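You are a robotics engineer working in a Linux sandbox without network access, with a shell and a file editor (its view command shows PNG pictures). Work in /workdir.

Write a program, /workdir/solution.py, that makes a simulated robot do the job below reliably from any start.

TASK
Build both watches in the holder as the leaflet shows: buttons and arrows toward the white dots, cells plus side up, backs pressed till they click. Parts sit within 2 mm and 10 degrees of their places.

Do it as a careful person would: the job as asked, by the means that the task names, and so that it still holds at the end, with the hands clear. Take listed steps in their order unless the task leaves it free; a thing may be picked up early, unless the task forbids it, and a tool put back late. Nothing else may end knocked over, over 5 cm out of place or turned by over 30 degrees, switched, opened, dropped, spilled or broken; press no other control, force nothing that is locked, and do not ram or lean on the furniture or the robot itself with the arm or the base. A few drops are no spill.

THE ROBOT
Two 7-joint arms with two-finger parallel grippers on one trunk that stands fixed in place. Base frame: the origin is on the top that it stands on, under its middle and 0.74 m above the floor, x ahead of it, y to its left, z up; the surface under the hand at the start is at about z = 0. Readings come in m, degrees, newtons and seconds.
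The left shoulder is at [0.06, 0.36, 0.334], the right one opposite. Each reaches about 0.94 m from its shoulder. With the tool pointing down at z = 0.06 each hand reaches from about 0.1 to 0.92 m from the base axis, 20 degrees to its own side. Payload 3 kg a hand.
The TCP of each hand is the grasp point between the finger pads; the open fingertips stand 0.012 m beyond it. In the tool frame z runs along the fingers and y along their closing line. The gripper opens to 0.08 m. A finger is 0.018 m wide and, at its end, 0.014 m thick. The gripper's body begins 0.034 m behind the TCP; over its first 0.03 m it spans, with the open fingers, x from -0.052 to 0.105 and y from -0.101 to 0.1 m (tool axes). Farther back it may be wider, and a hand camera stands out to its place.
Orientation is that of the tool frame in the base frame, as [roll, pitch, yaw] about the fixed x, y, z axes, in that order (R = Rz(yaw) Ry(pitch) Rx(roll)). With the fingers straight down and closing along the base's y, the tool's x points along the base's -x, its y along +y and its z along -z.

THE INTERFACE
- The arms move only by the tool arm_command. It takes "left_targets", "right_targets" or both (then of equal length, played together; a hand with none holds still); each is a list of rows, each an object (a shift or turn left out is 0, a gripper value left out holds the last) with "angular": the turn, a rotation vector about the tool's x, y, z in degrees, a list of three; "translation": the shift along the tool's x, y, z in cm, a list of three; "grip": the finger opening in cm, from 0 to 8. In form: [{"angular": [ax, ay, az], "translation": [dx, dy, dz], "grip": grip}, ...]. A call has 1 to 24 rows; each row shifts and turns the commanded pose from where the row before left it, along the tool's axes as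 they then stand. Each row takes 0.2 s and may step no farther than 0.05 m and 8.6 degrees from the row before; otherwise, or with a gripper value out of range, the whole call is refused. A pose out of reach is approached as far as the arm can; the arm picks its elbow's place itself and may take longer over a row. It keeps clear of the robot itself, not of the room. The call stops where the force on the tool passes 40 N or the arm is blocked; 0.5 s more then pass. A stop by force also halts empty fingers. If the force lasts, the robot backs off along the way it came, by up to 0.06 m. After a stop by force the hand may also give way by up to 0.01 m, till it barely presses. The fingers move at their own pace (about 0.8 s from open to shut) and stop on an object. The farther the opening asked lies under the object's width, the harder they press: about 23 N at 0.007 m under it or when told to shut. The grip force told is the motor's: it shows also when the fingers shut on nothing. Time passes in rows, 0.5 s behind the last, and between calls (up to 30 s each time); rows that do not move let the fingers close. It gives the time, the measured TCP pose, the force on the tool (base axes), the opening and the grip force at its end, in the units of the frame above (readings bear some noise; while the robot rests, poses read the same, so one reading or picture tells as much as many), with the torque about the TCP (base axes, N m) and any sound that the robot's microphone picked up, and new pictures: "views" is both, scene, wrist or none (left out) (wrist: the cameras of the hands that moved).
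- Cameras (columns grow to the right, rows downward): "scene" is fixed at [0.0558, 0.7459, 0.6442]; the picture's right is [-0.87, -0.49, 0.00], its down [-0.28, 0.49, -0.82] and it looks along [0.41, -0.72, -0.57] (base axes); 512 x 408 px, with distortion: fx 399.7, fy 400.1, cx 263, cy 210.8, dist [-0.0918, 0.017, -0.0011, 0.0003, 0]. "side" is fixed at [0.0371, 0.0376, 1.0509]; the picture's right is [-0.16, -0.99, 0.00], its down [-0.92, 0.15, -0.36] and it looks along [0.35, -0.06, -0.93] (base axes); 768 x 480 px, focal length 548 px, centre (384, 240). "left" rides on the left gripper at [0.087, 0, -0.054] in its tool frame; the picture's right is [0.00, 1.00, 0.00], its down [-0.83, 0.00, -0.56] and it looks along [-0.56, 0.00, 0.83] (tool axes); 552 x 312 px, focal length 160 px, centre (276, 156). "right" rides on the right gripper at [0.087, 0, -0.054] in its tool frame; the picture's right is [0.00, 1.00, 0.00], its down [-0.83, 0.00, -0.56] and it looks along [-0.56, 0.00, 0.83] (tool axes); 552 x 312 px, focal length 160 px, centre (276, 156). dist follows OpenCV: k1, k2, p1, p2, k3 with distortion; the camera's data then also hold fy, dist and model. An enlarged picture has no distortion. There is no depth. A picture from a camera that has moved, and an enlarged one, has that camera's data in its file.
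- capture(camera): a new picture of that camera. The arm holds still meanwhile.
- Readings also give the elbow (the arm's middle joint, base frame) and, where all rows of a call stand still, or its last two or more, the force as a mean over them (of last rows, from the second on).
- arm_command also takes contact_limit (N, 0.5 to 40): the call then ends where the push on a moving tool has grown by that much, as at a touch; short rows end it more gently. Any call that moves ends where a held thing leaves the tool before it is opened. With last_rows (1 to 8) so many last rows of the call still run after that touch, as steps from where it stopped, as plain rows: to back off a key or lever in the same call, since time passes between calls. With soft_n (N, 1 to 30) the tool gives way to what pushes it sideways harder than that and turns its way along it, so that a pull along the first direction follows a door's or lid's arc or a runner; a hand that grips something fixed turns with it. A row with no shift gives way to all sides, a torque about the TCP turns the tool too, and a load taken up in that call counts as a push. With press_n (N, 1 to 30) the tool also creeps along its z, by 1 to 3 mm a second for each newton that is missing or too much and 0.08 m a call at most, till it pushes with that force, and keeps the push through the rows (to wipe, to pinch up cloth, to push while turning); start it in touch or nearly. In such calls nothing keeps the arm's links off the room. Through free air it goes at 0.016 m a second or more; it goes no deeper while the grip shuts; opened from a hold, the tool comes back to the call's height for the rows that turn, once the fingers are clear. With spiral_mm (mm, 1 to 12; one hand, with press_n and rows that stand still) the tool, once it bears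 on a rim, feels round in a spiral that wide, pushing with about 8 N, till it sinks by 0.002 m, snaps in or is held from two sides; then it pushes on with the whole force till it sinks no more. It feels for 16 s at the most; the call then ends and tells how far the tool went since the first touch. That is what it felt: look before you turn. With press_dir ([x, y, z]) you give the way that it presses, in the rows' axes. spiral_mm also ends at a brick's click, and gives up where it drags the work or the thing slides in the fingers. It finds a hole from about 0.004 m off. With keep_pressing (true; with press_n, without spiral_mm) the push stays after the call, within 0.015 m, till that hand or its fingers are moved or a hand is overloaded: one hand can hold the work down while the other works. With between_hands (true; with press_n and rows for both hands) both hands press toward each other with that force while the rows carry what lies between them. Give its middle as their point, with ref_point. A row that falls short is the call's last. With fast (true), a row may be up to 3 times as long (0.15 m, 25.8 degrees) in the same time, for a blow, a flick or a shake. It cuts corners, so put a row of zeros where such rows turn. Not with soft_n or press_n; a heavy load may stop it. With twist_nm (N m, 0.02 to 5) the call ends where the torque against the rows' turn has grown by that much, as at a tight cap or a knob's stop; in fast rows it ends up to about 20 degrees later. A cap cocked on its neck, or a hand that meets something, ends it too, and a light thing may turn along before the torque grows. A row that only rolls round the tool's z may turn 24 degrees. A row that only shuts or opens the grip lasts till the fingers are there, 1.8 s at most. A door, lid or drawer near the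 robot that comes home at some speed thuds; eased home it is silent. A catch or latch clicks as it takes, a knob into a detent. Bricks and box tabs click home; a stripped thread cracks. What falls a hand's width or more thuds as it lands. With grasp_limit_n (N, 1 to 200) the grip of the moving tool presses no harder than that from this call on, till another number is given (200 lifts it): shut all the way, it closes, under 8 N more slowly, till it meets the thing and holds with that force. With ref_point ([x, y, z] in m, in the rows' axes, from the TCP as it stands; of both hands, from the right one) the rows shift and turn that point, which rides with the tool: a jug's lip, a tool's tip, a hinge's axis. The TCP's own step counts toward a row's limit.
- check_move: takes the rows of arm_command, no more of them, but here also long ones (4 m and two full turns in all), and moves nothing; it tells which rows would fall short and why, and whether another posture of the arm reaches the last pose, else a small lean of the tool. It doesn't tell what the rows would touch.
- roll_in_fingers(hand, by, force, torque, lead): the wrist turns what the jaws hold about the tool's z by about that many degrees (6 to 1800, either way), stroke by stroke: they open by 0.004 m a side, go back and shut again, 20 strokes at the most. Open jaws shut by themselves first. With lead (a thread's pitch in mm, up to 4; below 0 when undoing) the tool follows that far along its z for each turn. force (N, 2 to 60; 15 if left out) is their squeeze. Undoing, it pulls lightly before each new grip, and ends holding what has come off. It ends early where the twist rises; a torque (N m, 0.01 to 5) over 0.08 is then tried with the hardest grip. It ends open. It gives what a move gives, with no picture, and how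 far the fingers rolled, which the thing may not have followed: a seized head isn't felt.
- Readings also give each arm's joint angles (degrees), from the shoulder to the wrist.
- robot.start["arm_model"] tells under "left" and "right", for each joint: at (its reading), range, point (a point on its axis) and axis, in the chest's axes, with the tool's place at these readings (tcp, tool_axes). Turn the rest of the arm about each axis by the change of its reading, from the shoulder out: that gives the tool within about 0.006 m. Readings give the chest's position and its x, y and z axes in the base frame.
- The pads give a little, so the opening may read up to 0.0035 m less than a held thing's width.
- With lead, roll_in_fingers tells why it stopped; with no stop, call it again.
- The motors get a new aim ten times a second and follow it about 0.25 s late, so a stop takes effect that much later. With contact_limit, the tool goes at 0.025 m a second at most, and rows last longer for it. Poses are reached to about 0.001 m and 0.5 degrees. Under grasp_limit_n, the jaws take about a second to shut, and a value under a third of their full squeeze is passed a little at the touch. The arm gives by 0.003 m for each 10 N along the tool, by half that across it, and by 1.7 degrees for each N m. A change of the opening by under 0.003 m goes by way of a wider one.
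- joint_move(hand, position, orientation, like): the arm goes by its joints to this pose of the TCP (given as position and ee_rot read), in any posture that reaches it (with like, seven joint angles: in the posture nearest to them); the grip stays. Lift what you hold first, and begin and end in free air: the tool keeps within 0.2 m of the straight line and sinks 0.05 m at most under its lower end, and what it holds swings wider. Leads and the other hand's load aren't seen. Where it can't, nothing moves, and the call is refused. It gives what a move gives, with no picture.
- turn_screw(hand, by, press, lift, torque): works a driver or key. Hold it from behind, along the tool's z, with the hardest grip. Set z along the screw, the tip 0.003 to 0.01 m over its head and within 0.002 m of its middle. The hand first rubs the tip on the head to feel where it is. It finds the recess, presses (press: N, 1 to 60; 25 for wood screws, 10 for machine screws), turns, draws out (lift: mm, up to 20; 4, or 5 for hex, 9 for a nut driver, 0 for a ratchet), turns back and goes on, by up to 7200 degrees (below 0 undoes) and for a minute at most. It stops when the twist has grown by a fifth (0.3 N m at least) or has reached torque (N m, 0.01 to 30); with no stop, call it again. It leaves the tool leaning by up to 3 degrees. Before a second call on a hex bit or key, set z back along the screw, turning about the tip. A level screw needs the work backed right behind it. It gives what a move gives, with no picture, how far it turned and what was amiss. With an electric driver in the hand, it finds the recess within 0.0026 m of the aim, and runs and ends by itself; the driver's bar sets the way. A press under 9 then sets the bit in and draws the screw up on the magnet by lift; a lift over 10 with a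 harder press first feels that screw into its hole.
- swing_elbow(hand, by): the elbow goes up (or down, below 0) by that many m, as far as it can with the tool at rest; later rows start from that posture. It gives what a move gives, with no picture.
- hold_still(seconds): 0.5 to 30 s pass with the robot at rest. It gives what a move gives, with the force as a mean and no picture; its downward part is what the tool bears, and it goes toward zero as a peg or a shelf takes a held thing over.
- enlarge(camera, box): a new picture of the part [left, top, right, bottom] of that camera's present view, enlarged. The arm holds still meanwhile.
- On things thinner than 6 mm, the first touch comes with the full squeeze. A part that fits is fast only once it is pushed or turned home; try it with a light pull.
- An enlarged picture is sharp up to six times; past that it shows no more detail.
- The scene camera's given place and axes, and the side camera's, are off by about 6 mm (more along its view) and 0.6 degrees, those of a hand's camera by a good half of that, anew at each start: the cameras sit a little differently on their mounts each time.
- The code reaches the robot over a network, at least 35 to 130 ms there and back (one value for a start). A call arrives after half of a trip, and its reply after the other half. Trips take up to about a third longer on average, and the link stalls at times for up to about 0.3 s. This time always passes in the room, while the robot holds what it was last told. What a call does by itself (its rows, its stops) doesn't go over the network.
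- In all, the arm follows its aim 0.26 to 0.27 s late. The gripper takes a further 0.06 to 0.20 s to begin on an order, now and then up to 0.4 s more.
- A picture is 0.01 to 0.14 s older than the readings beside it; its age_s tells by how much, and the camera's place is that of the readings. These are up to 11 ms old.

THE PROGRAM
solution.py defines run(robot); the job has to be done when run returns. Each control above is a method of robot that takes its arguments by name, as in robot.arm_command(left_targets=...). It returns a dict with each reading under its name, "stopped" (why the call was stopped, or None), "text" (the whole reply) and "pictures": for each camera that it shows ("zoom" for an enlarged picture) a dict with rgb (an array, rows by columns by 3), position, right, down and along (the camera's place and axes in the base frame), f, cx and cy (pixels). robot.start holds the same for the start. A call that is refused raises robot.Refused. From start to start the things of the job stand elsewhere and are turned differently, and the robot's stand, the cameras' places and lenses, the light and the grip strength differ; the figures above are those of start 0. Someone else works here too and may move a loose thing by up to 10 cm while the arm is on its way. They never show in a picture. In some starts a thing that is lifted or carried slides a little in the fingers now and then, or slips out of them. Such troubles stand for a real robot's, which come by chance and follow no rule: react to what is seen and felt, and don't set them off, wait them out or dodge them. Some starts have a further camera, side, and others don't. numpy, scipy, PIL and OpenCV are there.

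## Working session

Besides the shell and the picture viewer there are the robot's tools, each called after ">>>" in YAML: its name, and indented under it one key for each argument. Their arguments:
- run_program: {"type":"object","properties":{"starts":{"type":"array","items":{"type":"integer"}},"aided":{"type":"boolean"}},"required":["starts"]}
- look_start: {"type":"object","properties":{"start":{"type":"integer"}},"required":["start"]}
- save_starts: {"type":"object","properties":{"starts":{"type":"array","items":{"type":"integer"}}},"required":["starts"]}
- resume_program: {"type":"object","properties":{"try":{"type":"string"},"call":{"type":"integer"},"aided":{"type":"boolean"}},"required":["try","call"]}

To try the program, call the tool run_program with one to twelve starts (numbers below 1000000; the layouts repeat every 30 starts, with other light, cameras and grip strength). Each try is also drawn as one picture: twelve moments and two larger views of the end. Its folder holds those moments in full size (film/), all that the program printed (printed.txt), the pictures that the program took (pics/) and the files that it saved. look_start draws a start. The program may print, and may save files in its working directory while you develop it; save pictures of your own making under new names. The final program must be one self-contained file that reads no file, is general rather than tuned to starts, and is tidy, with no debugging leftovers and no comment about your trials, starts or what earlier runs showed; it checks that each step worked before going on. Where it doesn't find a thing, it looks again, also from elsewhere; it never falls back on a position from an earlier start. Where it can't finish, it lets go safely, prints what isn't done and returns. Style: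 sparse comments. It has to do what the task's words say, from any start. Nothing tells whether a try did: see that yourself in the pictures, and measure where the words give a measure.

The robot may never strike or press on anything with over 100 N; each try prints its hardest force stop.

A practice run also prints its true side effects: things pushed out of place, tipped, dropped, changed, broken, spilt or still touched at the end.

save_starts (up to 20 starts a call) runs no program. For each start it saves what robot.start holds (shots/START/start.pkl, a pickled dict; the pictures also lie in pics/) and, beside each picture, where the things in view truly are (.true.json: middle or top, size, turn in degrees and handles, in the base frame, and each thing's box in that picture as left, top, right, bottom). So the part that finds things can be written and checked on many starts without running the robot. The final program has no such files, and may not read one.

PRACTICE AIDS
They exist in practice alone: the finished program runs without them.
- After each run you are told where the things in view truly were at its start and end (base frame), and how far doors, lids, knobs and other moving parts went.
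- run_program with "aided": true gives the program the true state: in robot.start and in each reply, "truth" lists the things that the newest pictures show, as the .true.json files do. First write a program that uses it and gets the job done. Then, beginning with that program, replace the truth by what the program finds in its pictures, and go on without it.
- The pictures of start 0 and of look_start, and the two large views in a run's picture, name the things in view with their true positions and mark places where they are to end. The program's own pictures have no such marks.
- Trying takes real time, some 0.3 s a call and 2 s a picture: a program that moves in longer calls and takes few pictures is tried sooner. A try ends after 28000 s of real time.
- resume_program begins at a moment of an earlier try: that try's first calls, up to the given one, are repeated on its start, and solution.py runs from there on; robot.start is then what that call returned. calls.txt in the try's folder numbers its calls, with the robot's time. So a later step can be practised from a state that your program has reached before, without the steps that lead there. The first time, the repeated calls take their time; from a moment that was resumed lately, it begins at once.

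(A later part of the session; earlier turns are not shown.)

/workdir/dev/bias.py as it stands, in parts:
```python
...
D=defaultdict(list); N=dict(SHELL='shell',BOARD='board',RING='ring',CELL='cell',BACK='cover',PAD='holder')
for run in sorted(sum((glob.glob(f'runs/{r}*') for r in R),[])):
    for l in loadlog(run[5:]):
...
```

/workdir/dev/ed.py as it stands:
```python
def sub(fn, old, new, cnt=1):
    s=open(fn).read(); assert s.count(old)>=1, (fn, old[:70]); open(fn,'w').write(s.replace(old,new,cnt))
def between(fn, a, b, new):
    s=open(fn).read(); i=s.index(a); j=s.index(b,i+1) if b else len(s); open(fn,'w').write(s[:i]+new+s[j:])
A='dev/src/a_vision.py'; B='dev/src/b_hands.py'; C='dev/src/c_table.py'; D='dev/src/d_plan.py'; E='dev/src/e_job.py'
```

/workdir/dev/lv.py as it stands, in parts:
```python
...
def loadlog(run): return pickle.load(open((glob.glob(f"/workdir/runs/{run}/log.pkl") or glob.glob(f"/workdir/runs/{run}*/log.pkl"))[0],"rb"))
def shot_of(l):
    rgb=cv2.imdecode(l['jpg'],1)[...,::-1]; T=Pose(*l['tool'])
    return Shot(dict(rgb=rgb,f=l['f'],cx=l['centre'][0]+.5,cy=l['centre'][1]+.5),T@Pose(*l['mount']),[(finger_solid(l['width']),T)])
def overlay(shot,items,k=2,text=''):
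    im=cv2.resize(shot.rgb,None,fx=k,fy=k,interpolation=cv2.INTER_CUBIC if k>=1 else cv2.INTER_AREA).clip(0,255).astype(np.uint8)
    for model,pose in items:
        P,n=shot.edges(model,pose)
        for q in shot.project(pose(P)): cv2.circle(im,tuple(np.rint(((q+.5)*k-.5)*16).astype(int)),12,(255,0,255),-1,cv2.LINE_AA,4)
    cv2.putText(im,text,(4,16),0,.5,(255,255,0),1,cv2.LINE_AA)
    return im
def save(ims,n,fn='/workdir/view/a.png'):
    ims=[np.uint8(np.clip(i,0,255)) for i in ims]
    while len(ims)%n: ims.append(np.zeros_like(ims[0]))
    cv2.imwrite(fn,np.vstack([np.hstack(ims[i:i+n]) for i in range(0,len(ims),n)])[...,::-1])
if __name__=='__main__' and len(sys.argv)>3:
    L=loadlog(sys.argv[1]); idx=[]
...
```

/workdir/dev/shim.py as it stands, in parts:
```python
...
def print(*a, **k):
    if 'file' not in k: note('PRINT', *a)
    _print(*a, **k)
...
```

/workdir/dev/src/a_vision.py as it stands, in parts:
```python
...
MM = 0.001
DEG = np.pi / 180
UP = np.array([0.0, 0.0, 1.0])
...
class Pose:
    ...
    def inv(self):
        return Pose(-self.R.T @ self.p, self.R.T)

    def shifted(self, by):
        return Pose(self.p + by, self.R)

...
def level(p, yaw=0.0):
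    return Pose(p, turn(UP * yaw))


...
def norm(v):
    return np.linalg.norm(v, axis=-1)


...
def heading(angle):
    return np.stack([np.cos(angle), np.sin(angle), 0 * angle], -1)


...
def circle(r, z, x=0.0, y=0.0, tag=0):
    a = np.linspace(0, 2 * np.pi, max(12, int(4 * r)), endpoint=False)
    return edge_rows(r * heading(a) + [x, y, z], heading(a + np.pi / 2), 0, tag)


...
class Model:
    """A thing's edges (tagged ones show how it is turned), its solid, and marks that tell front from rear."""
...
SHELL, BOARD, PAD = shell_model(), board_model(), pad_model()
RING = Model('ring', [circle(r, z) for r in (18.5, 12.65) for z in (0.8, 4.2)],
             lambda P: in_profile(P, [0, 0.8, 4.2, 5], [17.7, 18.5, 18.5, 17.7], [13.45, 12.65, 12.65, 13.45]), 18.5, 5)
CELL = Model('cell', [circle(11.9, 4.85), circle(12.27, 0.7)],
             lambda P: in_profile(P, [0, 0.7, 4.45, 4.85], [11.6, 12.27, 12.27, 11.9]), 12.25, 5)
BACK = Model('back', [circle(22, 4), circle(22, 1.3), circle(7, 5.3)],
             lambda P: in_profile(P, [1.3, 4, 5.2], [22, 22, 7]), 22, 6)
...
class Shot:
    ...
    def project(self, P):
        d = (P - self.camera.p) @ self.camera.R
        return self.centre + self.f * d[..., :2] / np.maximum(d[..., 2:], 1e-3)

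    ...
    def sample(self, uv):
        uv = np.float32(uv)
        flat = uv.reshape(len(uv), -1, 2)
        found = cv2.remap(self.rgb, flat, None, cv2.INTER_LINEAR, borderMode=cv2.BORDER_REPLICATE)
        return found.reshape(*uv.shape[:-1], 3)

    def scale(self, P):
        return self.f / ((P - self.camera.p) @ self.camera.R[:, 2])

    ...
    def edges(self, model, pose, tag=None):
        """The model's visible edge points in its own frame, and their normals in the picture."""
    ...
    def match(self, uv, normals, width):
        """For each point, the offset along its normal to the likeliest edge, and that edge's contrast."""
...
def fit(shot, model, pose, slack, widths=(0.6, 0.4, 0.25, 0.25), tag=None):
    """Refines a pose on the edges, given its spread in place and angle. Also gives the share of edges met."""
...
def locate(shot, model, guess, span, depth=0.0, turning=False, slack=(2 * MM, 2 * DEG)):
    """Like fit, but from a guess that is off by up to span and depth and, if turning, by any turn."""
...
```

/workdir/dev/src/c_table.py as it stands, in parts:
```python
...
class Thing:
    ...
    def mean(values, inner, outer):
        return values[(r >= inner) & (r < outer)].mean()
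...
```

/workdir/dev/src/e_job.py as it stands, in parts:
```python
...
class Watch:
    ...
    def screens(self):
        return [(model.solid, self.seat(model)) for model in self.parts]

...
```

View /workdir/view/a.png

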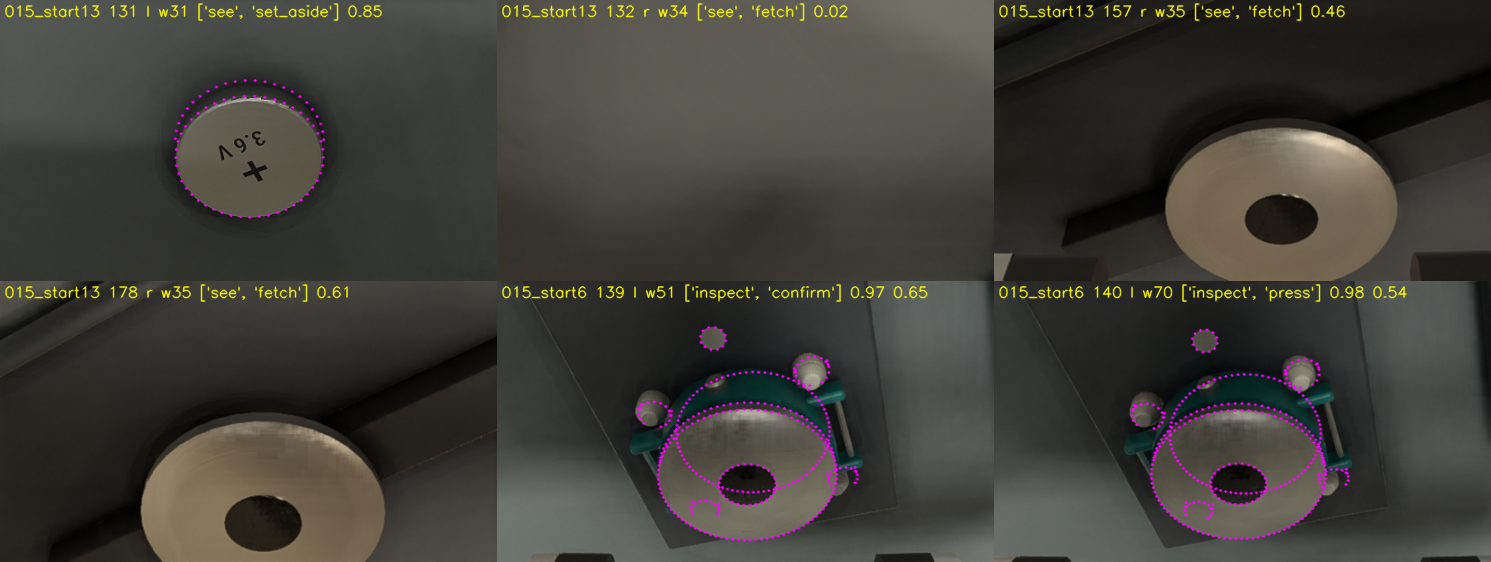

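```bash
cd /workdir && awk '$1>497 && $1<523' runs/015_start13/trace.txt | grep -E "scan|SURVEY" | grep -v hunt | cut -c1-170 | head -30; python - <<'EOF'
import sys; sys.path.insert(0,'dev'); sys.argv=sys.argv[:1]
from lv import *
L=loadlog('015_start13')
for i in range(130,158):
    l=L[i]
    print(i,l['by'][:2],l['t'],[(t['name'][:8],t['centre']) for t in (l['truth'] or []) if 'cell' in t['name']], [(f[0],round(f[3],2),(f[2][0]*1e3).round()) for f in l['fits']][-1:])
EOF
echo; awk '$1>501 && $1<516' runs/015_start6/trace.txt | grep -E "scan|SURVEY" | grep -v hunt | cut -c1-170 | head -30
```

```text
 504.9 c396   #137 scan<survey shell [135.7  79.   16.3] y-82.5 t[-0.7 -1.3] 0.79 moved [ 3.7 -1.4  8.3]
 504.9 c397   #138 scan<survey ring [596.2 -17.2   7.8] y-0.0 t[0.1 1. ] 0.52 moved [ 9.8 -2.4 -4.2]
 504.9 c398   #139 scan<survey cell [362.6  32.2  -9.4] y0.0 t[-0.3  0.4] 0.85 moved [  0.6  -4.  -21.4]
 504.9 c399   #140 scan<survey cell [ 552.8 -116.4  -18.4] y-13.7 t[27.1 28.3] 0.86 moved [ 11.3 -18.9 -30.4]
 509.7 c406   #145 scan<survey back [242.2 210.2  11.6] y-0.0 t[0.1 0.1] 1.00 moved [ 0.1  0.1 -0.4]
 509.7 c407   #146 scan<survey back [338.6 210.7  10.7] y0.0 t[-0.4  0.1] 1.00 moved [-0.2 -0.4 -1.3]
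 509.7 c408   #147 scan<survey cell [187.6 178.9   3.8] y-1.9 t[11.4 13.9] 0.36 moved [-2.6 -2.3 -8.2]
 515.1 c415   #152 scan<survey shell [146.5  -9.7  18.2] y-82.3 t[-0.5 -0.4] 0.89 moved [ 0.4 -4.1 10.2]
 515.1 c416   #153 scan<survey cell [556.7  -9.6  19.3] y0.2 t[  0.6 -10.8] 0.82 moved [-7.5 -2.3  7.3]
 515.1 c417   #154 scan<survey cell [560.3 -57.6   2.9] y0.5 t[12.2 -3.8] 0.82 moved [ 5.1  1.7 -9.1]
 515.1 c418   #155 scan<survey cell [323.3 169.   41.5] y-4.5 t[12.6 28.2] 0.71 moved [ -6.5 -28.1  29.5]
 515.1 c419   #156 scan<survey cell [  70.6 -268.5   33.8] y3.3 t[22.8 -9.5] 0.53 moved [ 8.1  7.1 21.8]
 515.1 c419 SURVEY missing [] leaflet [468.   -3.7   0. ] y6.0 t[0. 0.] cell[363  32  -9] back[242 210  12] back[339 211  11] cell[323 169  41]
130 ['see_load', 'pick'] 477.0 [('coin cel', [0.147, -0.01, 0.026]), ('coin cel', [0.235, -0.224, 0.062])] [('CELL', 1.0, array([ 235., -224.,   60.]))]
131 ['see', 'set_aside'] 488.3 [('coin cel', [0.147, -0.01, 0.026]), ('coin cel', [0.36, 0.099, 0.003])] [('CELL', 0.85, array([357.,  98.,   3.]))]
132 ['see', 'fetch'] 497.7 [('coin cel', [0.147, -0.01, 0.026]), ('coin cel', [0.362, 0.032, 0.003])] [('CELL', 0.02, array([372., 112.,   2.]))]
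133 ['scan', 'survey'] 504.9 [('coin cel', [0.147, -0.01, 0.026]), ('coin cel', [0.362, 0.032, 0.003])] []
134 ['scan', 'survey'] 504.9 [('coin cel', [0.147, -0.01, 0.026]), ('coin cel', [0.362, 0.032, 0.003])] []
135 ['scan', 'survey'] 504.9 [('coin cel', [0.147, -0.01, 0.026]), ('coin cel', [0.362, 0.032, 0.003])] []
136 ['scan', 'survey'] 504.9 [('coin cel', [0.147, -0.01, 0.026]), ('coin cel', [0.362, 0.032, 0.003])] []
137 ['scan', 'survey'] 504.9 [('coin cel', [0.147, -0.01, 0.026]), ('coin cel', [0.362, 0.032, 0.003])] [('SHELL', 0.79, array([136.,  79.,  16.]))]
138 ['scan', 'survey'] 504.9 [('coin cel', [0.147, -0.01, 0.026]), ('coin cel', [0.362, 0.032, 0.003])] [('RING', 0.52, array([596., -17.,   8.]))]
139 ['scan', 'survey'] 504.9 [('coin cel', [0.147, -0.01, 0.026]), ('coin cel', [0.362, 0.032, 0.003])] [('CELL', 0.85, array([363.,  32.,  -9.]))]
140 ['scan', 'survey'] 504.9 [('coin cel', [0.147, -0.01, 0.026]), ('coin cel', [0.362, 0.032, 0.003])] [('CELL', 0.86, array([ 553., -116.,  -18.]))]
141 ['scan', 'survey'] 509.7 [('coin cel', [0.147, -0.01, 0.026]), ('coin cel', [0.362, 0.032, 0.003])] []
142 ['scan', 'survey'] 509.7 [('coin cel', [0.147, -0.01, 0.026]), ('coin cel', [0.362, 0.032, 0.003])] []
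143 ['scan', 'survey'] 509.7 [('coin cel', [0.147, -0.01, 0.026]), ('coin cel', [0.362, 0.032, 0.003])] []
144 ['scan', 'survey'] 509.7 [('coin cel', [0.147, -0.01, 0.026]), ('coin cel', [0.362, 0.032, 0.003])] []
145 ['scan', 'survey'] 509.7 [('coin cel', [0.147, -0.01, 0.026]), ('coin cel', [0.362, 0.032, 0.003])] [('BACK', 1.0, array([242., 210.,  12.]))]
146 ['scan', 'survey'] 509.7 [('coin cel', [0.147, -0.01, 0.026]), ('coin cel', [0.362, 0.032, 0.003])] [('BACK', 1.0, array([339., 211.,  11.]))]
147 ['scan', 'survey'] 509.7 [('coin cel', [0.147, -0.01, 0.026]), ('coin cel', [0.362, 0.032, 0.003])] [('CELL', 0.36, array([188., 179.,   4.]))]
148 ['scan', 'survey'] 515.1 [('coin cel', [0.147, -0.01, 0.026]), ('coin cel', [0.362, 0.032, 0.003])] []
149 ['scan', 'survey'] 515.1 [('coin cel', [0.147, -0.01, 0.026]), ('coin cel', [0.362, 0.032, 0.003])] []
150 ['scan', 'survey'] 515.1 [('coin cel', [0.147, -0.01, 0.026]), ('coin cel', [0.362, 0.032, 0.003])] []
151 ['scan', 'survey'] 515.1 [('coin cel', [0.147, -0.01, 0.026]), ('coin cel', [0.362, 0.032, 0.003])] []
152 ['scan', 'survey'] 515.1 [('coin cel', [0.147, -0.01, 0.026]), ('coin cel', [0.362, 0.032, 0.003])] [('SHELL', 0.89, array([147., -10.,  18.]))]
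153 ['scan', 'survey'] 515.1 [('coin cel', [0.147, -0.01, 0.026]), ('coin cel', [0.362, 0.032, 0.003])] [('CELL', 0.82, array([557., -10.,  19.]))]
154 ['scan', 'survey'] 515.1 [('coin cel', [0.147, -0.01, 0.026]), ('coin cel', [0.362, 0.032, 0.003])] [('CELL', 0.82, array([560., -58.,   3.]))]
155 ['scan', 'survey'] 515.1 [('coin cel', [0.147, -0.01, 0.026]), ('coin cel', [0.362, 0.032, 0.003])] [('CELL', 0.71, array([323., 169.,  41.]))]
156 ['scan', 'survey'] 515.1 [('coin cel', [0.147, -0.01, 0.026]), ('coin cel', [0.362, 0.032, 0.003])] [('CELL', 0.53, array([  71., -269.,   34.]))]
157 ['see', 'fetch'] 522.7 [('coin cel', [0.147, -0.01, 0.026]), ('coin cel', [0.362, 0.032, 0.003])] [('CELL', 0.46, array([337., 192.,  27.]))]

 505.4 c430   #145 scan<survey back [318.1  94.4   0.9] y0.0 t[ 0.9 -0. ] 0.94 moved [ -2.    0.4 -11.1]
 505.4 c431   #146 scan<survey back [415.1  85.6   3.5] y0.0 t[-0.1  0.1] 0.92 moved [ 1.1 -0.4 -8.5]
 508.5 c438   #151 scan<survey back [412.9  86.   31.9] y-0.0 t[0. 0.] 0.87 moved [-8.7  9.5 19.9]
 508.5 c439   #152 scan<survey back [324.8  90.7  23.8] y-5.4 t[-0.8  2. ] 0.95 moved [-2.   5.3 11.8]
 508.5 c440   #153 scan<survey cell [581.1  91.2  20.5] y0.0 t[-0.1  0.2] 0.42 moved [-9.1  4.8  8.5]
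 515.4 c447   #158 scan<survey back [413.1  86.7  29.9] y0.0 t[-0.1  0.1] 0.94 moved [ -7.4 -11.7  17.9]
 515.4 c448   #159 scan<survey back [323.7  95.8  27.3] y-0.0 t[-0.  -0.1] 0.91 moved [-3.1 -9.6 15.3]
 515.4 c449   #160 scan<survey cell [  35.  -287.2   -6. ] y-0.0 t[-0.1 -0. ] 0.47 moved [-10.5  -6.5 -18. ]
 515.4 c450   #161 scan<survey cell [  64.5 -274.8   20.6] y-0.0 t[0.5 0.2] 0.47 moved [5.  2.9 8.6]
```

```bash
cd /workdir && cat > dev/bias2.py <<'EOF'
"""re-fit logged pictures with the current models; python dev/bias2.py dx dz MODELS RUNS"""
import sys; sys.path.insert(0,'dev'); A=sys.argv[1:]; sys.argv=sys.argv[:1]
from lv import *
from collections import defaultdict
N=dict(SHELL='shell',BOARD='board',RING='ring',CELL='cell',BACK='cover',PAD='holder')
def samples(R,names):
    for run in sorted(sum((glob.glob(f'runs/{r}*') for r in R),[])):
        for k,l in enumerate(loadlog(run[5:])):
            if not l['truth'] or l['by'][0]=='scan': continue
            T=Pose(*l['tool']); last={f[0]:f for f in l['fits']}
            for name,_,out,share in last.values():
                if name not in names or share<.5: continue
                q=Pose(*out); c=[t for t in l['truth'] if t['name'].endswith(N[name])]
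                if not c or q.tilt>4*DEG: continue
                t=min(c,key=lambda t:norm(np.array(t['centre'])-q.p)); Q=level(t['centre'],t['yaw']*DEG)
                Q=Q@Pose(({'SHELL':-1.3e-3,'BOARD':1.15e-3,'PAD':.045*np.sign((Q.inv()(q.p))[0])}.get(name,0),0,0))
                held=l['by'][0]=='see_load' and q.p[2]>.0195 and name!='PAD'
                if name=='PAD': Q.p[2]=.018
                elif not held:
                    lv={'SHELL':(0,4,18),'BOARD':(0,12,20),'RING':(0,12,24),'CELL':(0,12,24),'BACK':(0,12,30.7,31.7)}[name]
                    Q.p[2]=min(lv,key=lambda v:abs(v-t['centre'][2]*1e3+globals()[name].height*500))*1e-3
                else: Q.p[2]-=globals()[name].height/2
                if norm(q.p-Q.p)>.006: continue
                yield run[5:],k,l,name,q,Q,'held' if held else ('hi' if T.p[2]>.065 else 'lo')+' '+('in' if Q.p[2]>.016 else 'rail' if Q.p[2]>.008 else 'table'),last
def report(S,d,models={},start=lambda q,Q:q,f=None):
    D=defaultdict(list)
    for run,k,l,name,q,Q,kind,last in S:
        shot=shot_of(l); T=Pose(*l['tool']); shot.camera=shot.camera.shifted(T.R@d)
        shot.screens+=[(globals()[n].solid,Pose(*f_[2])) for n,f_ in last.items() if n!=name and f_[3]>.6 and Pose(*f_[2]).p[2]>q.p[2]]
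        if 'in' in kind and name in('BOARD','RING','CELL') or name=='PAD' and 'BACK' in last: shot.screens.append((SHELL.solid,level((*q.p[:2],.018),Q.yaw)))
        r,share=(f or (lambda s,m,p:fit(s,m,p,(2*MM,3*DEG))))(shot,models.get(name,globals()[name]),start(q.shifted(T.R@d),Q))
        D[name,kind+(' closed' if name=='PAD' and 'BACK' in last else '')].append([*((r.p-Q.p)@T.R*[1,1,-1]*1e3),share])
    for k,v in sorted(D.items()): v=np.array(v); print(k,len(v),np.mean(v,0),'sd',np.std(v,0),'min share %.2f'%v[:,3].min())
if __name__=='__main__':
    report(list(samples(A[3:],A[2].split(','))),np.array([float(A[0]),0,float(A[1])])*MM)
EOF
time python dev/bias2.py -0.55 0.3 SHELL,BOARD,RING,CELL,BACK,PAD 015 016
```

```text
('BACK', 'held') 44 [-0.22 -0.05  0.39  0.96] sd [0.33 0.32 0.29 0.02] min share 0.87
('BACK', 'hi in') 25 [0.02 0.04 0.5  0.98] sd [0.42 0.24 0.57 0.01] min share 0.96
('BACK', 'hi rail') 12 [0.13 0.02 0.38 0.96] sd [0.37 0.23 0.25 0.01] min share 0.94
('BACK', 'hi table') 4 [0.22 0.09 0.33 0.9 ] sd [0.44 0.42 0.2  0.04] min share 0.86
('BACK', 'lo rail') 12 [0.   0.08 0.35 0.98] sd [0.29 0.19 0.19 0.02] min share 0.94
('BOARD', 'held') 195 [ 0.13 -0.03  0.42  0.98] sd [0.35 0.31 0.33 0.02] min share 0.89
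('BOARD', 'hi in') 12 [ 0.48 -0.27  0.6   0.91] sd [0.66 0.34 0.37 0.07] min share 0.79
('BOARD', 'hi rail') 19 [0.39 0.08 1.01 0.97] sd [0.63 0.33 0.48 0.04] min share 0.89
('BOARD', 'hi table') 104 [ 0.17 -0.11  0.82  0.99] sd [0.53 0.35 0.6  0.01] min share 0.93
('BOARD', 'lo rail') 19 [0.58 0.11 0.93 0.95] sd [0.65 0.35 0.37 0.04] min share 0.85
('BOARD', 'lo table') 51 [ 0.06 -0.04  0.61  0.93] sd [0.28 0.3  0.7  0.03] min share 0.86
('CELL', 'held') 53 [-0.02  0.09  0.16  0.97] sd [0.47 0.3  0.42 0.03] min share 0.90
('CELL', 'hi in') 15 [0.39 0.12 0.34 0.79] sd [0.48 0.31 0.46 0.05] min share 0.72
('CELL', 'hi rail') 14 [ 0.26 -0.01  0.6   0.91] sd [0.43 0.28 0.41 0.05] min share 0.80
('CELL', 'hi table') 9 [1.3  0.1  1.77 0.85] sd [0.88 0.45 1.17 0.06] min share 0.76
('CELL', 'lo rail') 14 [-0.14  0.09  0.17  0.93] sd [0.33 0.23 0.19 0.04] min share 0.86
('CELL', 'lo table') 2 [0.84 0.06 0.92 0.91] sd [1.49 0.2  0.97 0.09] min share 0.82
('PAD', 'hi in') 33 [-0.25 -0.03  0.01  0.73] sd [0.51 0.35 0.31 0.24] min share 0.37
('PAD', 'hi in closed') 25 [-0.12  0.12  0.32  0.87] sd [0.5  0.54 0.44 0.09] min share 0.61
('PAD', 'lo in') 47 [-0.02 -0.13  0.31  0.84] sd [0.66 0.5  0.37 0.17] min share 0.35
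('RING', 'held') 76 [ 0.39 -0.05  0.2   0.9 ] sd [0.35 0.3  0.33 0.05] min share 0.80
('RING', 'hi in') 16 [-1.08 -0.04 -1.26  0.84] sd [1.18 0.26 0.86 0.08] min share 0.72
('RING', 'hi rail') 16 [0.34 0.03 0.65 0.97] sd [0.43 0.28 0.26 0.03] min share 0.88
('RING', 'hi table') 18 [0.22 0.16 0.67 0.94] sd [0.43 0.26 1.06 0.03] min share 0.86
('RING', 'lo rail') 16 [0.44 0.04 0.41 0.92] sd [0.33 0.28 0.17 0.05] min share 0.82
('RING', 'lo table') 6 [0.26 0.24 0.39 0.93] sd [0.34 0.14 0.17 0.04] min share 0.86
('SHELL', 'held') 67 [ 0.15 -0.02 -0.12  0.93] sd [0.43 0.32 0.34 0.03] min share 0.83
('SHELL', 'hi in') 98 [ 0.38  0.04 -0.3   0.9 ] sd [0.41 0.27 0.2  0.04] min share 0.81
('SHELL', 'hi table') 30 [-0.18  0.01 -0.48  0.92] sd [0.34 0.28 0.19 0.04] min share 0.81
('SHELL', 'lo in') 107 [ 0.36 -0.02 -0.13  0.89] sd [0.39 0.29 0.38 0.06] min share 0.73
('SHELL', 'lo table') 24 [-0.05  0.02 -0.4   0.96] sd [0.31 0.31 0.17 0.02] min share 0.91
real	0m30.722s
user	0m30.282s
sys	0m0.451s
```

```bash
cd /workdir && cat > dev/t11.py <<'EOF'
import sys; sys.path.insert(0,'dev')
from bias2 import *
S=list(samples(['015','016'],['RING','CELL']))
ims=[]
def crop(l,q,m,R):
    shot=shot_of(l); c=shot.project(q(UP*.004)); s=shot.scale(q.p); k=330/(2*R*MM*s)
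    im=overlay(shot,[],k); M=np.float32([[1,0,165-(c[0]+.5)*k],[0,1,150-(c[1]+.5)*k]])
    return cv2.warpAffine(im,M,(330,300))
for key in (('RING','hi in'),('CELL','hi in'),('CELL','hi table')):
    s=[x for x in S if (x[3],x[6])==key]
    for run,k,l,name,q,Q,kind,last in s[::max(1,len(s)//4)][:4]:
        ims.append(crop(l,q,name,24 if 'in' in kind else 16))
save(ims,4)
EOF
python dev/t11.py
```

```text
(no output)
```

View /workdir/view/a.png

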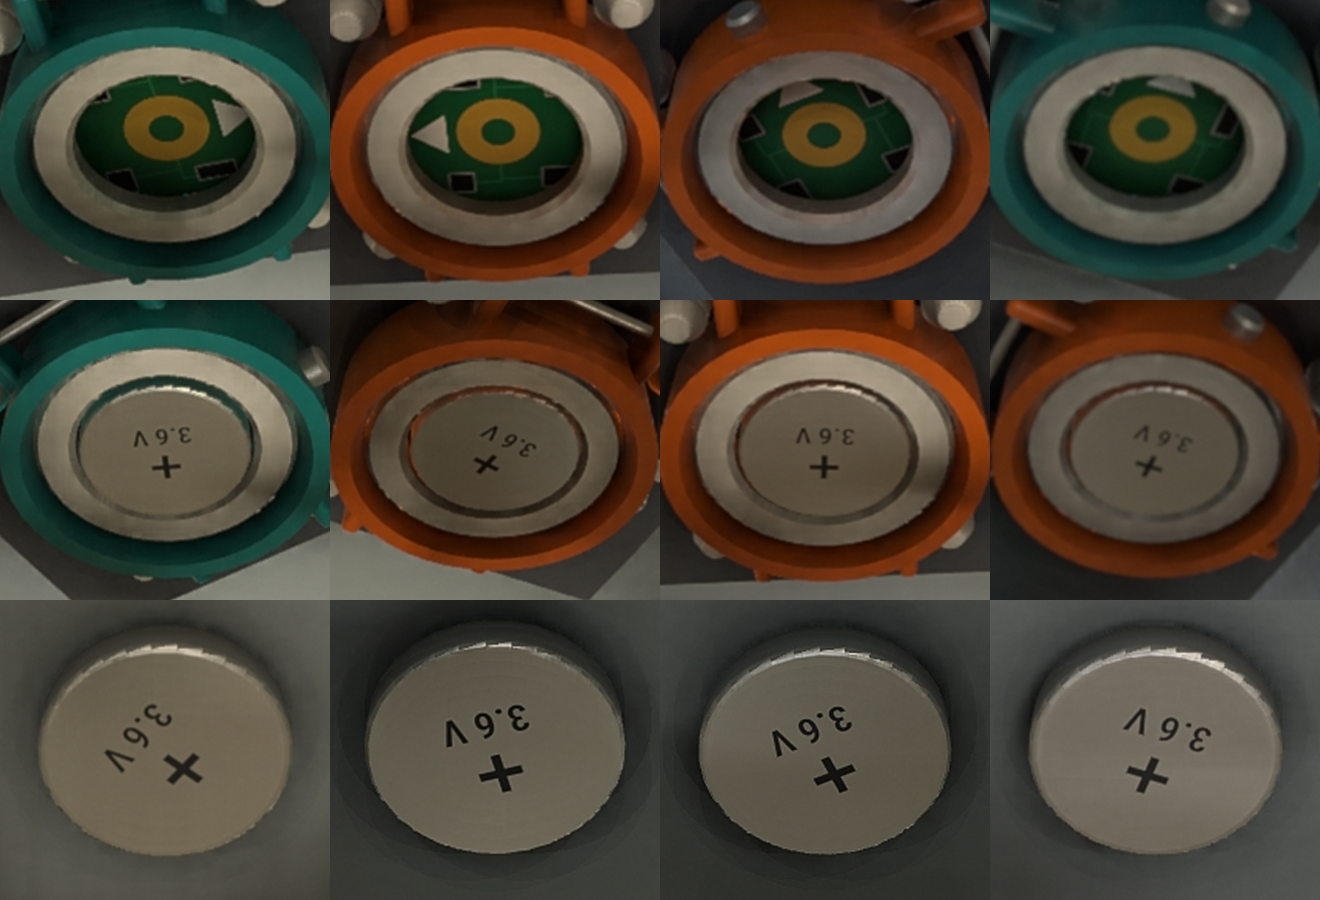

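```bash
cd /workdir && cat > dev/t12.py <<'EOF'
import sys; sys.path.insert(0,'dev')
from bias2 import *
d=np.array([-.6,0,.5])*MM
S=list(samples(['015','016','014'],['RING']))
S=[s for i,s in enumerate(S) if s[6]!='held' or i%3==0]
def M(base,cs): 
    m=Model(base.name,[circle(*c) for c in cs],None,base.radius/MM,base.height/MM); m.solid=base.solid; return m
f=lambda s,m,p:locate(s,m,p,2*MM,2*MM,False,(MM,3*DEG))
for cs in ([(18.5,4.2),(12.65,4.2),(18.5,.8),(12.65,.8)],
           [(18.5,4.2),(12.65,4.2),(17.7,5),(13.45,5),(18.5,.8),(12.65,.8)],
           [(18.2,4.5),(12.95,4.5),(18.5,.8),(12.65,.8)],
           [(17.7,5),(13.45,5),(18.5,.8),(12.65,.8)]):
    print(cs); report(S,d,dict(RING=M(RING,cs)),lambda q,Q:Q,f)
S=list(samples(['015','016','014'],['CELL']))
S=[s for i,s in enumerate(S) if s[6]!='held' or i%3==0]
for cs in ([(11.9,4.85),(12.27,.7)],[(12.15,4.6),(12.27,.7)],[(12.25,4.45),(12.27,.7)],[(12.15,4.6)],[(11.9,4.85),(12.25,4.45),(12.27,.7)]):
    print(cs); report(S,d,dict(CELL=M(CELL,cs)),lambda q,Q:Q,f)
EOF
python dev/t12.py | sed 's/  */ /g'
```

```text
[(18.5, 4.2), (12.65, 4.2), (18.5, 0.8), (12.65, 0.8)]
('RING', 'held') 35 [ 0.24 -0.01 -0.07 0.9 ] sd [0.32 0.33 0.28 0.05] min share 0.79
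('RING', 'hi in') 22 [-0.08 -0.02 -0.51 0.89] sd [0.52 0.27 0.5 0.05] min share 0.75
('RING', 'hi rail') 22 [0.13 0.04 0.32 0.97] sd [0.39 0.24 0.16 0.02] min share 0.90
('RING', 'hi table') 18 [0.07 0.16 0.33 0.94] sd [0.39 0.26 0.79 0.03] min share 0.85
('RING', 'lo rail') 22 [0.32 0.04 0.16 0.93] sd [0.29 0.24 0.15 0.04] min share 0.83
('RING', 'lo table') 6 [0.19 0.24 0.17 0.93] sd [0.33 0.14 0.14 0.04] min share 0.87
[(18.5, 4.2), (12.65, 4.2), (17.7, 5), (13.45, 5), (18.5, 0.8), (12.65, 0.8)]
('RING', 'held') 35 [ 0.46 -0.02 0.19 0.89] sd [0.33 0.34 0.24 0.05] min share 0.78
('RING', 'hi in') 22 [ 0.42 -0.01 0.14 0.9 ] sd [0.37 0.27 0.17 0.05] min share 0.81
('RING', 'hi rail') 22 [0.23 0.04 0.5 0.91] sd [0.4 0.24 0.21 0.05] min share 0.79
('RING', 'hi table') 18 [0.16 0.15 0.52 0.88] sd [0.55 0.27 0.44 0.08] min share 0.59
('RING', 'lo rail') 22 [0.33 0.04 0.26 0.87] sd [0.3 0.23 0.14 0.04] min share 0.76
('RING', 'lo table') 6 [0.24 0.24 0.27 0.88] sd [0.34 0.14 0.16 0.02] min share 0.84
[(18.2, 4.5), (12.95, 4.5), (18.5, 0.8), (12.65, 0.8)]
('RING', 'held') 35 [ 0.39 -0.03 0.12 0.62] sd [0.59 0.38 0.52 0.08] min share 0.44
('RING', 'hi in') 22 [-1.41 -0. -1.59 0.73] sd [0.55 0.26 0.4 0.05] min share 0.66
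('RING', 'hi rail') 22 [1.01 0.08 1.47 0.69] sd [0.4 0.27 0.2 0.05] min share 0.61
('RING', 'hi table') 18 [0.64 0.06 1.01 0.66] sd [0.9 0.3 1. 0.08] min share 0.46
('RING', 'lo rail') 22 [0.47 0.06 0.4 0.66] sd [0.52 0.25 0.4 0.06] min share 0.56
('RING', 'lo table') 6 [0.88 0.22 0.73 0.68] sd [0.49 0.15 0.31 0.07] min share 0.56
[(17.7, 5), (13.45, 5), (18.5, 0.8), (12.65, 0.8)]
('RING', 'held') 35 [ 0.54 -0.02 0.26 0.93] sd [0.33 0.34 0.27 0.03] min share 0.84
('RING', 'hi in') 22 [ 0.56 -0.01 0.35 0.94] sd [0.38 0.26 0.19 0.03] min share 0.88
('RING', 'hi rail') 22 [0.34 0.04 0.69 0.9 ] sd [0.42 0.24 0.29 0.05] min share 0.80
('RING', 'hi table') 18 [0.22 0.15 0.7 0.85] sd [0.58 0.27 0.45 0.09] min share 0.52
('RING', 'lo rail') 22 [0.38 0.04 0.32 0.91] sd [0.29 0.23 0.14 0.05] min share 0.77
('RING', 'lo table') 6 [0.27 0.24 0.31 0.92] sd [0.34 0.14 0.14 0.02] min share 0.88
[(11.9, 4.85), (12.27, 0.7)]
('CELL', 'held') 26 [-0.19 0.14 -0.11 0.98] sd [0.52 0.31 0.41 0.03] min share 0.92
('CELL', 'hi in') 21 [-0.91 0.03 -0.43 0.7 ] sd [1.78 0.32 0.9 0.13] min share 0.49
('CELL', 'hi rail') 20 [-0.12 0.02 0.05 0.89] sd [0.44 0.26 0.37 0.05] min share 0.80
('CELL', 'hi table') 9 [1.14 0.07 1.43 0.81] sd [0.64 0.43 0.6 0.06] min share 0.71
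('CELL', 'lo rail') 20 [-0.19 0.11 -0.04 0.93] sd [0.29 0.24 0.13 0.05] min share 0.85
('CELL', 'lo table') 2 [0.72 0.07 0.65 0.91] sd [1.37 0.19 0.87 0.09] min share 0.82
[(12.15, 4.6), (12.27, 0.7)]
('CELL', 'held') 26 [-0.1 0.16 -0. 0.9 ] sd [0.51 0.31 0.37 0.07] min share 0.74
('CELL', 'hi in') 21 [-1.85 -0.04 -1.19 0.69] sd [0.9 0.38 0.68 0.14] min share 0.49
('CELL', 'hi rail') 20 [-0.28 0.03 -0.2 0.92] sd [0.4 0.26 0.47 0.05] min share 0.75
('CELL', 'hi table') 9 [-0.68 0.05 -0.78 0.87] sd [0.6 0.41 0.68 0.09] min share 0.65
('CELL', 'lo rail') 20 [-0.27 0.11 -0.09 0.83] sd [0.4 0.24 0.29 0.04] min share 0.69
('CELL', 'lo table') 2 [-0.33 0.01 -0.06 0.83] sd [0.17 0.25 0.01 0.06] min share 0.78
[(12.25, 4.45), (12.27, 0.7)]
('CELL', 'held') 26 [-0.34 0.13 -0.2 0.88] sd [0.76 0.3 0.41 0.06] min share 0.73
('CELL', 'hi in') 21 [-1.41 0.1 -1.08 0.75] sd [0.76 0.39 1.17 0.1 ] min share 0.56
('CELL', 'hi rail') 20 [-0.34 0.02 -0.27 0.93] sd [0.43 0.26 0.41 0.04] min share 0.84
('CELL', 'hi table') 9 [-1.25 0.06 -1.43 0.87] sd [0.22 0.41 0.45 0.07] min share 0.69
('CELL', 'lo rail') 20 [-0.35 0.12 -0.14 0.94] sd [0.49 0.24 0.34 0.06] min share 0.75
('CELL', 'lo table') 2 [-0.38 0.02 -0.1 0.91] sd [0.26 0.24 0.08 0.09] min share 0.82
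[(12.15, 4.6)]
('CELL', 'held') 26 [-1.8 0.16 -1.02 0.96] sd [0.89 0.31 0.41 0.03] min share 0.88
('CELL', 'hi in') 21 [-1.13 0.11 -1.33 0.99] sd [0.56 0.35 0.66 0.02] min share 0.90
('CELL', 'hi rail') 20 [-0.06 0.02 0.01 0.94] sd [0.63 0.27 0.77 0.04] min share 0.88
('CELL', 'hi table') 9 [-0.49 0.06 -0.57 0.93] sd [0.5 0.42 0.71 0.06] min share 0.79
('CELL', 'lo rail') 20 [-0.15 0.11 -0.03 0.93] sd [0.94 0.24 0.69 0.05] min share 0.85
('CELL', 'lo table') 2 [-0.55 0.01 -0.22 0.88] sd [1.18 0.29 0.9 0.02] min share 0.85
[(11.9, 4.85), (12.25, 4.45), (12.27, 0.7)]
('CELL', 'held') 26 [-0.26 0.14 -0.16 0.93] sd [0.54 0.31 0.39 0.04] min share 0.83
('CELL', 'hi in') 21 [-0.91 0.13 -0.97 0.76] sd [0.88 0.38 0.89 0.08] min share 0.48
('CELL', 'hi rail') 20 [-0.14 0.02 -0. 0.89] sd [0.38 0.26 0.23 0.03] min share 0.83
('CELL', 'hi table') 9 [-0.71 0.05 -0.81 0.83] sd [0.63 0.4 0.66 0.08] min share 0.64
('CELL', 'lo rail') 20 [-0.17 0.11 -0.03 0.93] sd [0.28 0.24 0.14 0.05] min share 0.84
('CELL', 'lo table') 2 [-0.33 0.02 -0.09 0.92] sd [0.32 0.24 0.13 0.08] min share 0.83
```

```bash
cd /workdir && python - <<'EOF'
import sys; sys.path.insert(0,'dev')
from ed import *
sub('dev/bias2.py',"        r,share=(f or","        if 'in' in kind and name=='CELL': shot.screens.append((RING.solid,level((*q.p[:2],.024))))\n        r,share=(f or")
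EOF
cat > dev/t12.py <<'EOF'
import sys; sys.path.insert(0,'dev')
from bias2 import *
d=np.array([-.6,0,.5])*MM
def M(base,cs): 
    m=Model(base.name,[circle(*c) for c in cs],None,base.radius/MM,base.height/MM); m.solid=base.solid; return m
def shows_plus(shot, pose):
    g = np.arange(-5, 5.1, 0.25)
    middles = np.stack(np.meshgrid(g, g, [5]), -1).reshape(-1, 1, 1, 3)
    star = 1.6 * heading((np.arange(0, 90, 10)[:, None] + 45 * np.arange(8)) * DEG)
    light = np.log(shot.sample(shot.project(pose(MM * (middles + star)))).mean(-1) + 10)
    return (light[..., 1::2].min(-1) - light[..., ::2].max(-1)).max()
def run(base,cs,sure):
    def f(s,m,p):
        r,_=locate(s,m,p,2*MM,2*MM,False,(MM,3*DEG))
        if sure=='plus': return r,shows_plus(s,r)
        P,n=s.edges(M(base,sure),r); o,c=s.match(s.project(r(P)),n,2)
        return r,np.mean((abs(o)<1.2)&(c>2))
    print(cs,sure); report(S,d,{base.name.upper():M(base,cs)},lambda q,Q:Q,f)
S=list(samples(['015','016','014'],['CELL']))
S=[s for i,s in enumerate(S) if s[6]!='held' or i%3==0]
c3=[(11.9,4.85),(12.25,4.45),(12.27,.7)]
run(CELL,c3,c3[:1]); run(CELL,c3,c3[1:2]); run(CELL,c3,'plus')
c3=[(11.75,5),(12.25,4.5),(12.27,.7)]
run(CELL,c3,c3[:1]); run(CELL,c3,c3[1:2])
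S=list(samples(['015','016','014'],['RING','BOARD','BACK']))
import collections
D=collections.defaultdict(list)
for run_,k,l,name,q,Q,kind,last in S[::3]: D[name,kind].append(shows_plus(shot_of(l),q))
for k,v in D.items(): print(k,len(v),np.max(v).round(2))
EOF
python dev/t12.py | sed 's/  */ /g'
```

```text
[(11.9, 4.85), (12.25, 4.45), (12.27, 0.7)] [(11.9, 4.85)]
('CELL', 'held') 26 [-0.26 0.14 -0.16 0.97] sd [0.54 0.31 0.39 0.03] min share 0.88
('CELL', 'hi in') 21 [-0.67 0.09 -0.74 0.76] sd [1. 0.35 0.97 0.15] min share 0.43
('CELL', 'hi rail') 20 [-0.14 0.02 -0. 0.83] sd [0.38 0.26 0.23 0.07] min share 0.72
('CELL', 'hi table') 9 [-0.71 0.05 -0.81 0.77] sd [0.63 0.4 0.66 0.07] min share 0.68
('CELL', 'lo rail') 20 [-0.17 0.11 -0.03 0.9 ] sd [0.28 0.24 0.14 0.07] min share 0.77
('CELL', 'lo table') 2 [-0.33 0.02 -0.09 0.95] sd [0.32 0.24 0.13 0.05] min share 0.89
[(11.9, 4.85), (12.25, 4.45), (12.27, 0.7)] [(12.25, 4.45)]
('CELL', 'held') 26 [-0.26 0.14 -0.16 0.82] sd [0.54 0.31 0.39 0.11] min share 0.52
('CELL', 'hi in') 21 [-0.67 0.09 -0.74 0.89] sd [1. 0.35 0.97 0.12] min share 0.59
('CELL', 'hi rail') 20 [-0.14 0.02 -0. 0.9 ] sd [0.38 0.26 0.23 0.06] min share 0.76
('CELL', 'hi table') 9 [-0.71 0.05 -0.81 0.88] sd [0.63 0.4 0.66 0.1 ] min share 0.61
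('CELL', 'lo rail') 20 [-0.17 0.11 -0.03 0.92] sd [0.28 0.24 0.14 0.07] min share 0.76
('CELL', 'lo table') 2 [-0.33 0.02 -0.09 0.86] sd [0.32 0.24 0.13 0.14] min share 0.72
[(11.9, 4.85), (12.25, 4.45), (12.27, 0.7)] plus
('CELL', 'held') 26 [-0.26 0.14 -0.16 1.25] sd [0.54 0.31 0.39 0.22] min share 0.56
('CELL', 'hi in') 21 [-0.67 0.09 -0.74 1.05] sd [1. 0.35 0.97 0.27] min share 0.53
('CELL', 'hi rail') 20 [-0.14 0.02 -0. 1.14] sd [0.38 0.26 0.23 0.15] min share 0.86
('CELL', 'hi table') 9 [-0.71 0.05 -0.81 1.07] sd [0.63 0.4 0.66 0.14] min share 0.84
('CELL', 'lo rail') 20 [-0.17 0.11 -0.03 1.25] sd [0.28 0.24 0.14 0.12] min share 0.92
('CELL', 'lo table') 2 [-0.33 0.02 -0.09 1.09] sd [0.32 0.24 0.13 0.03] min share 1.06
[(11.75, 5), (12.25, 4.5), (12.27, 0.7)] [(11.75, 5)]
('CELL', 'held') 26 [-0.23 0.15 -0.17 0.71] sd [0.48 0.31 0.3 0.13] min share 0.50
('CELL', 'hi in') 21 [ 0.02 0.11 -0.09 0.74] sd [1.43 0.34 1.36 0.21] min share 0.39
('CELL', 'hi rail') 20 [-0.21 0.01 -0.11 0.73] sd [0.43 0.26 0.2 0.09] min share 0.57
('CELL', 'hi table') 9 [-1.14 0.04 -1.26 0.7 ] sd [0.38 0.4 0.64 0.11] min share 0.45
('CELL', 'lo rail') 20 [-0.18 0.11 -0.06 0.57] sd [0.31 0.24 0.12 0.08] min share 0.45
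('CELL', 'lo table') 2 [-0.35 0.02 -0.12 0.54] sd [0.25 0.24 0.08 0.01] min share 0.53
[(11.75, 5), (12.25, 4.5), (12.27, 0.7)] [(12.25, 4.5)]
('CELL', 'held') 26 [-0.23 0.15 -0.17 0.85] sd [0.48 0.31 0.3 0.08] min share 0.63
('CELL', 'hi in') 21 [ 0.02 0.11 -0.09 0.88] sd [1.43 0.34 1.36 0.09] min share 0.68
('CELL', 'hi rail') 20 [-0.21 0.01 -0.11 0.89] sd [0.43 0.26 0.2 0.05] min share 0.76
('CELL', 'hi table') 9 [-1.14 0.04 -1.26 0.92] sd [0.38 0.4 0.64 0.05] min share 0.82
('CELL', 'lo rail') 20 [-0.18 0.11 -0.06 0.92] sd [0.31 0.24 0.12 0.06] min share 0.77
('CELL', 'lo table') 2 [-0.35 0.02 -0.12 0.87] sd [0.25 0.24 0.08 0.11] min share 0.76
('BOARD', 'hi rail') 11 0.02
('BOARD', 'held') 72 0.02
('BOARD', 'hi in') 5 0.01
('RING', 'held') 35 0.23
('RING', 'lo rail') 5 0.02
('RING', 'hi in') 8 0.12
('BACK', 'held') 25 0.13
('BACK', 'hi in') 11 0.23
('BACK', 'lo in') 1 0.1
('BOARD', 'lo rail') 8 0.01
('RING', 'hi rail') 12 0.02
('BACK', 'lo rail') 5 0.05
('BOARD', 'lo table') 13 0.03
('BOARD', 'hi table') 38 0.02
('BACK', 'hi rail') 3 0.09
('RING', 'hi table') 6 0.01
('BACK', 'hi table') 1 0.03
('RING', 'lo table') 1 -0.05
```

```bash
cd /workdir && cat dev/exp/e6.py | head -60; grep -n "PRINT" runs/016_start8/trace.txt | tail -5 | cut -c1-200; cat dev/t5.py | head -50
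```

```text
LIMIT = [200]
def _grip(self, width):
    self.command([{'grip': width * 100}] * (2 if width else 6), grasp_limit_n=LIMIT[0])
Hand.grip = _grip
def run(robot):
    job = Job(robot); job.prepare(); job.survey()
    gentle_first = int(robot.start['right_position'][0] * 1e4) % 2
    plan = [(BOARD, 7)] * 5 + [(BOARD, 200)] * 4 + [(RING, 200)] * 2 if gentle_first else [(RING, 200), (BACK, 200), (CELL, 200), (RING, 200)] + [(BOARD, 7), (BOARD, 200)] * 4
    job.target = job.watches[0]; out = []
    for model, limit in plan:
        LIMIT[0] = limit; tag = f'{model.name}{limit}'
        try:
            parts = [p for p in job.loose if p.model is model and p.pose.p[0] > 0.15]
            if not parts: continue
            part = min(parts, key=lambda p: p.pose.tilt + (p.pose.p[2] > 0.006) * 0.05)
            job.fetch(part, job.target)
            hand = job.hand; first = hand.load.pose; w = hand.width; here = hand.aim
            tag += f' w{w*1e3:.1f} c{(np.arctan2(first.R[1,0], first.R[0,0])/DEG)%180-90:.0f}'
            for k in range(2):
                hand.go(here.shifted((0.01, -0.1 * hand.side, 0)), here, step=0.03)
                job.see_load()
            d = (hand.load.pose.p - first.p) * 1e3; a = norm(rotvec(hand.load.pose.R @ first.R.T)) / DEG
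            if norm(d) > 0.5 or a > 2: tag += f' SLID {d} {a:.0f}'
            job.set_aside()
        except Trouble as t:
            tag += f' TROUBLE {str(t)[:28]} at {job.hand.pose.p*1e3}'
            try: job.recover(model, True)
            except Trouble as t: pass
        note('CYCLE', tag); out.append(tag)
    open('out.txt', 'w').write('\n'.join(out))
377: 431.3 c437 PRINT sim 431.3 real 548 cpu 58 calls 437 pictures 233
import sys,time; sys.path.insert(0,'dev')
from lv import *
STARTS=[0,1,2,7,9,10,13,14,20,22,26,27]
K=dict(shell=SHELL,board=BOARD,ring=RING,cell=CELL,cover=BACK); rng=np.random.default_rng(0)
from collections import defaultdict
D=defaultdict(list)
for st in STARTS:
    for l in loadlog(f'012_start{st}'):
        t=l.get('thing')
        if not t: continue
        M=K[t['name'].split()[-1]]; s=shot_of(l)
        T=level((*t['centre'][:2],t['foot_top_z'][0]),t['yaw']*DEG); T=T@Pose(({SHELL:-1.3e-3,BOARD:1.15e-3}.get(M,0),0,0))
        ray=unit(T.p-s.camera.p); g=level(T.p+ray/ray[2]*rng.uniform(-1,1)*float(sys.argv[1])*MM+np.r_[rng.normal(0,.001,2),0]); t0=time.time()
        q,sh=locate(s,M,g,.008,.016,True,(.006,2*DEG)); e=(q.p-T.p)*1e3; dy=wrap(q.yaw-T.yaw)/DEG if M.keyed else 0
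        D[M.name].append([*e,dy,q.tilt/DEG,sh,time.time()-t0])
        if abs(dy)>4 or sh<.6 or norm(e)>13: print(st,t['name'],e,round(dy),sh)
for n,v in D.items(): v=np.array(v); print(n,len(v),'mean',v.mean(0),'sd',v.std(0),'min share',v[:,5].min())
```

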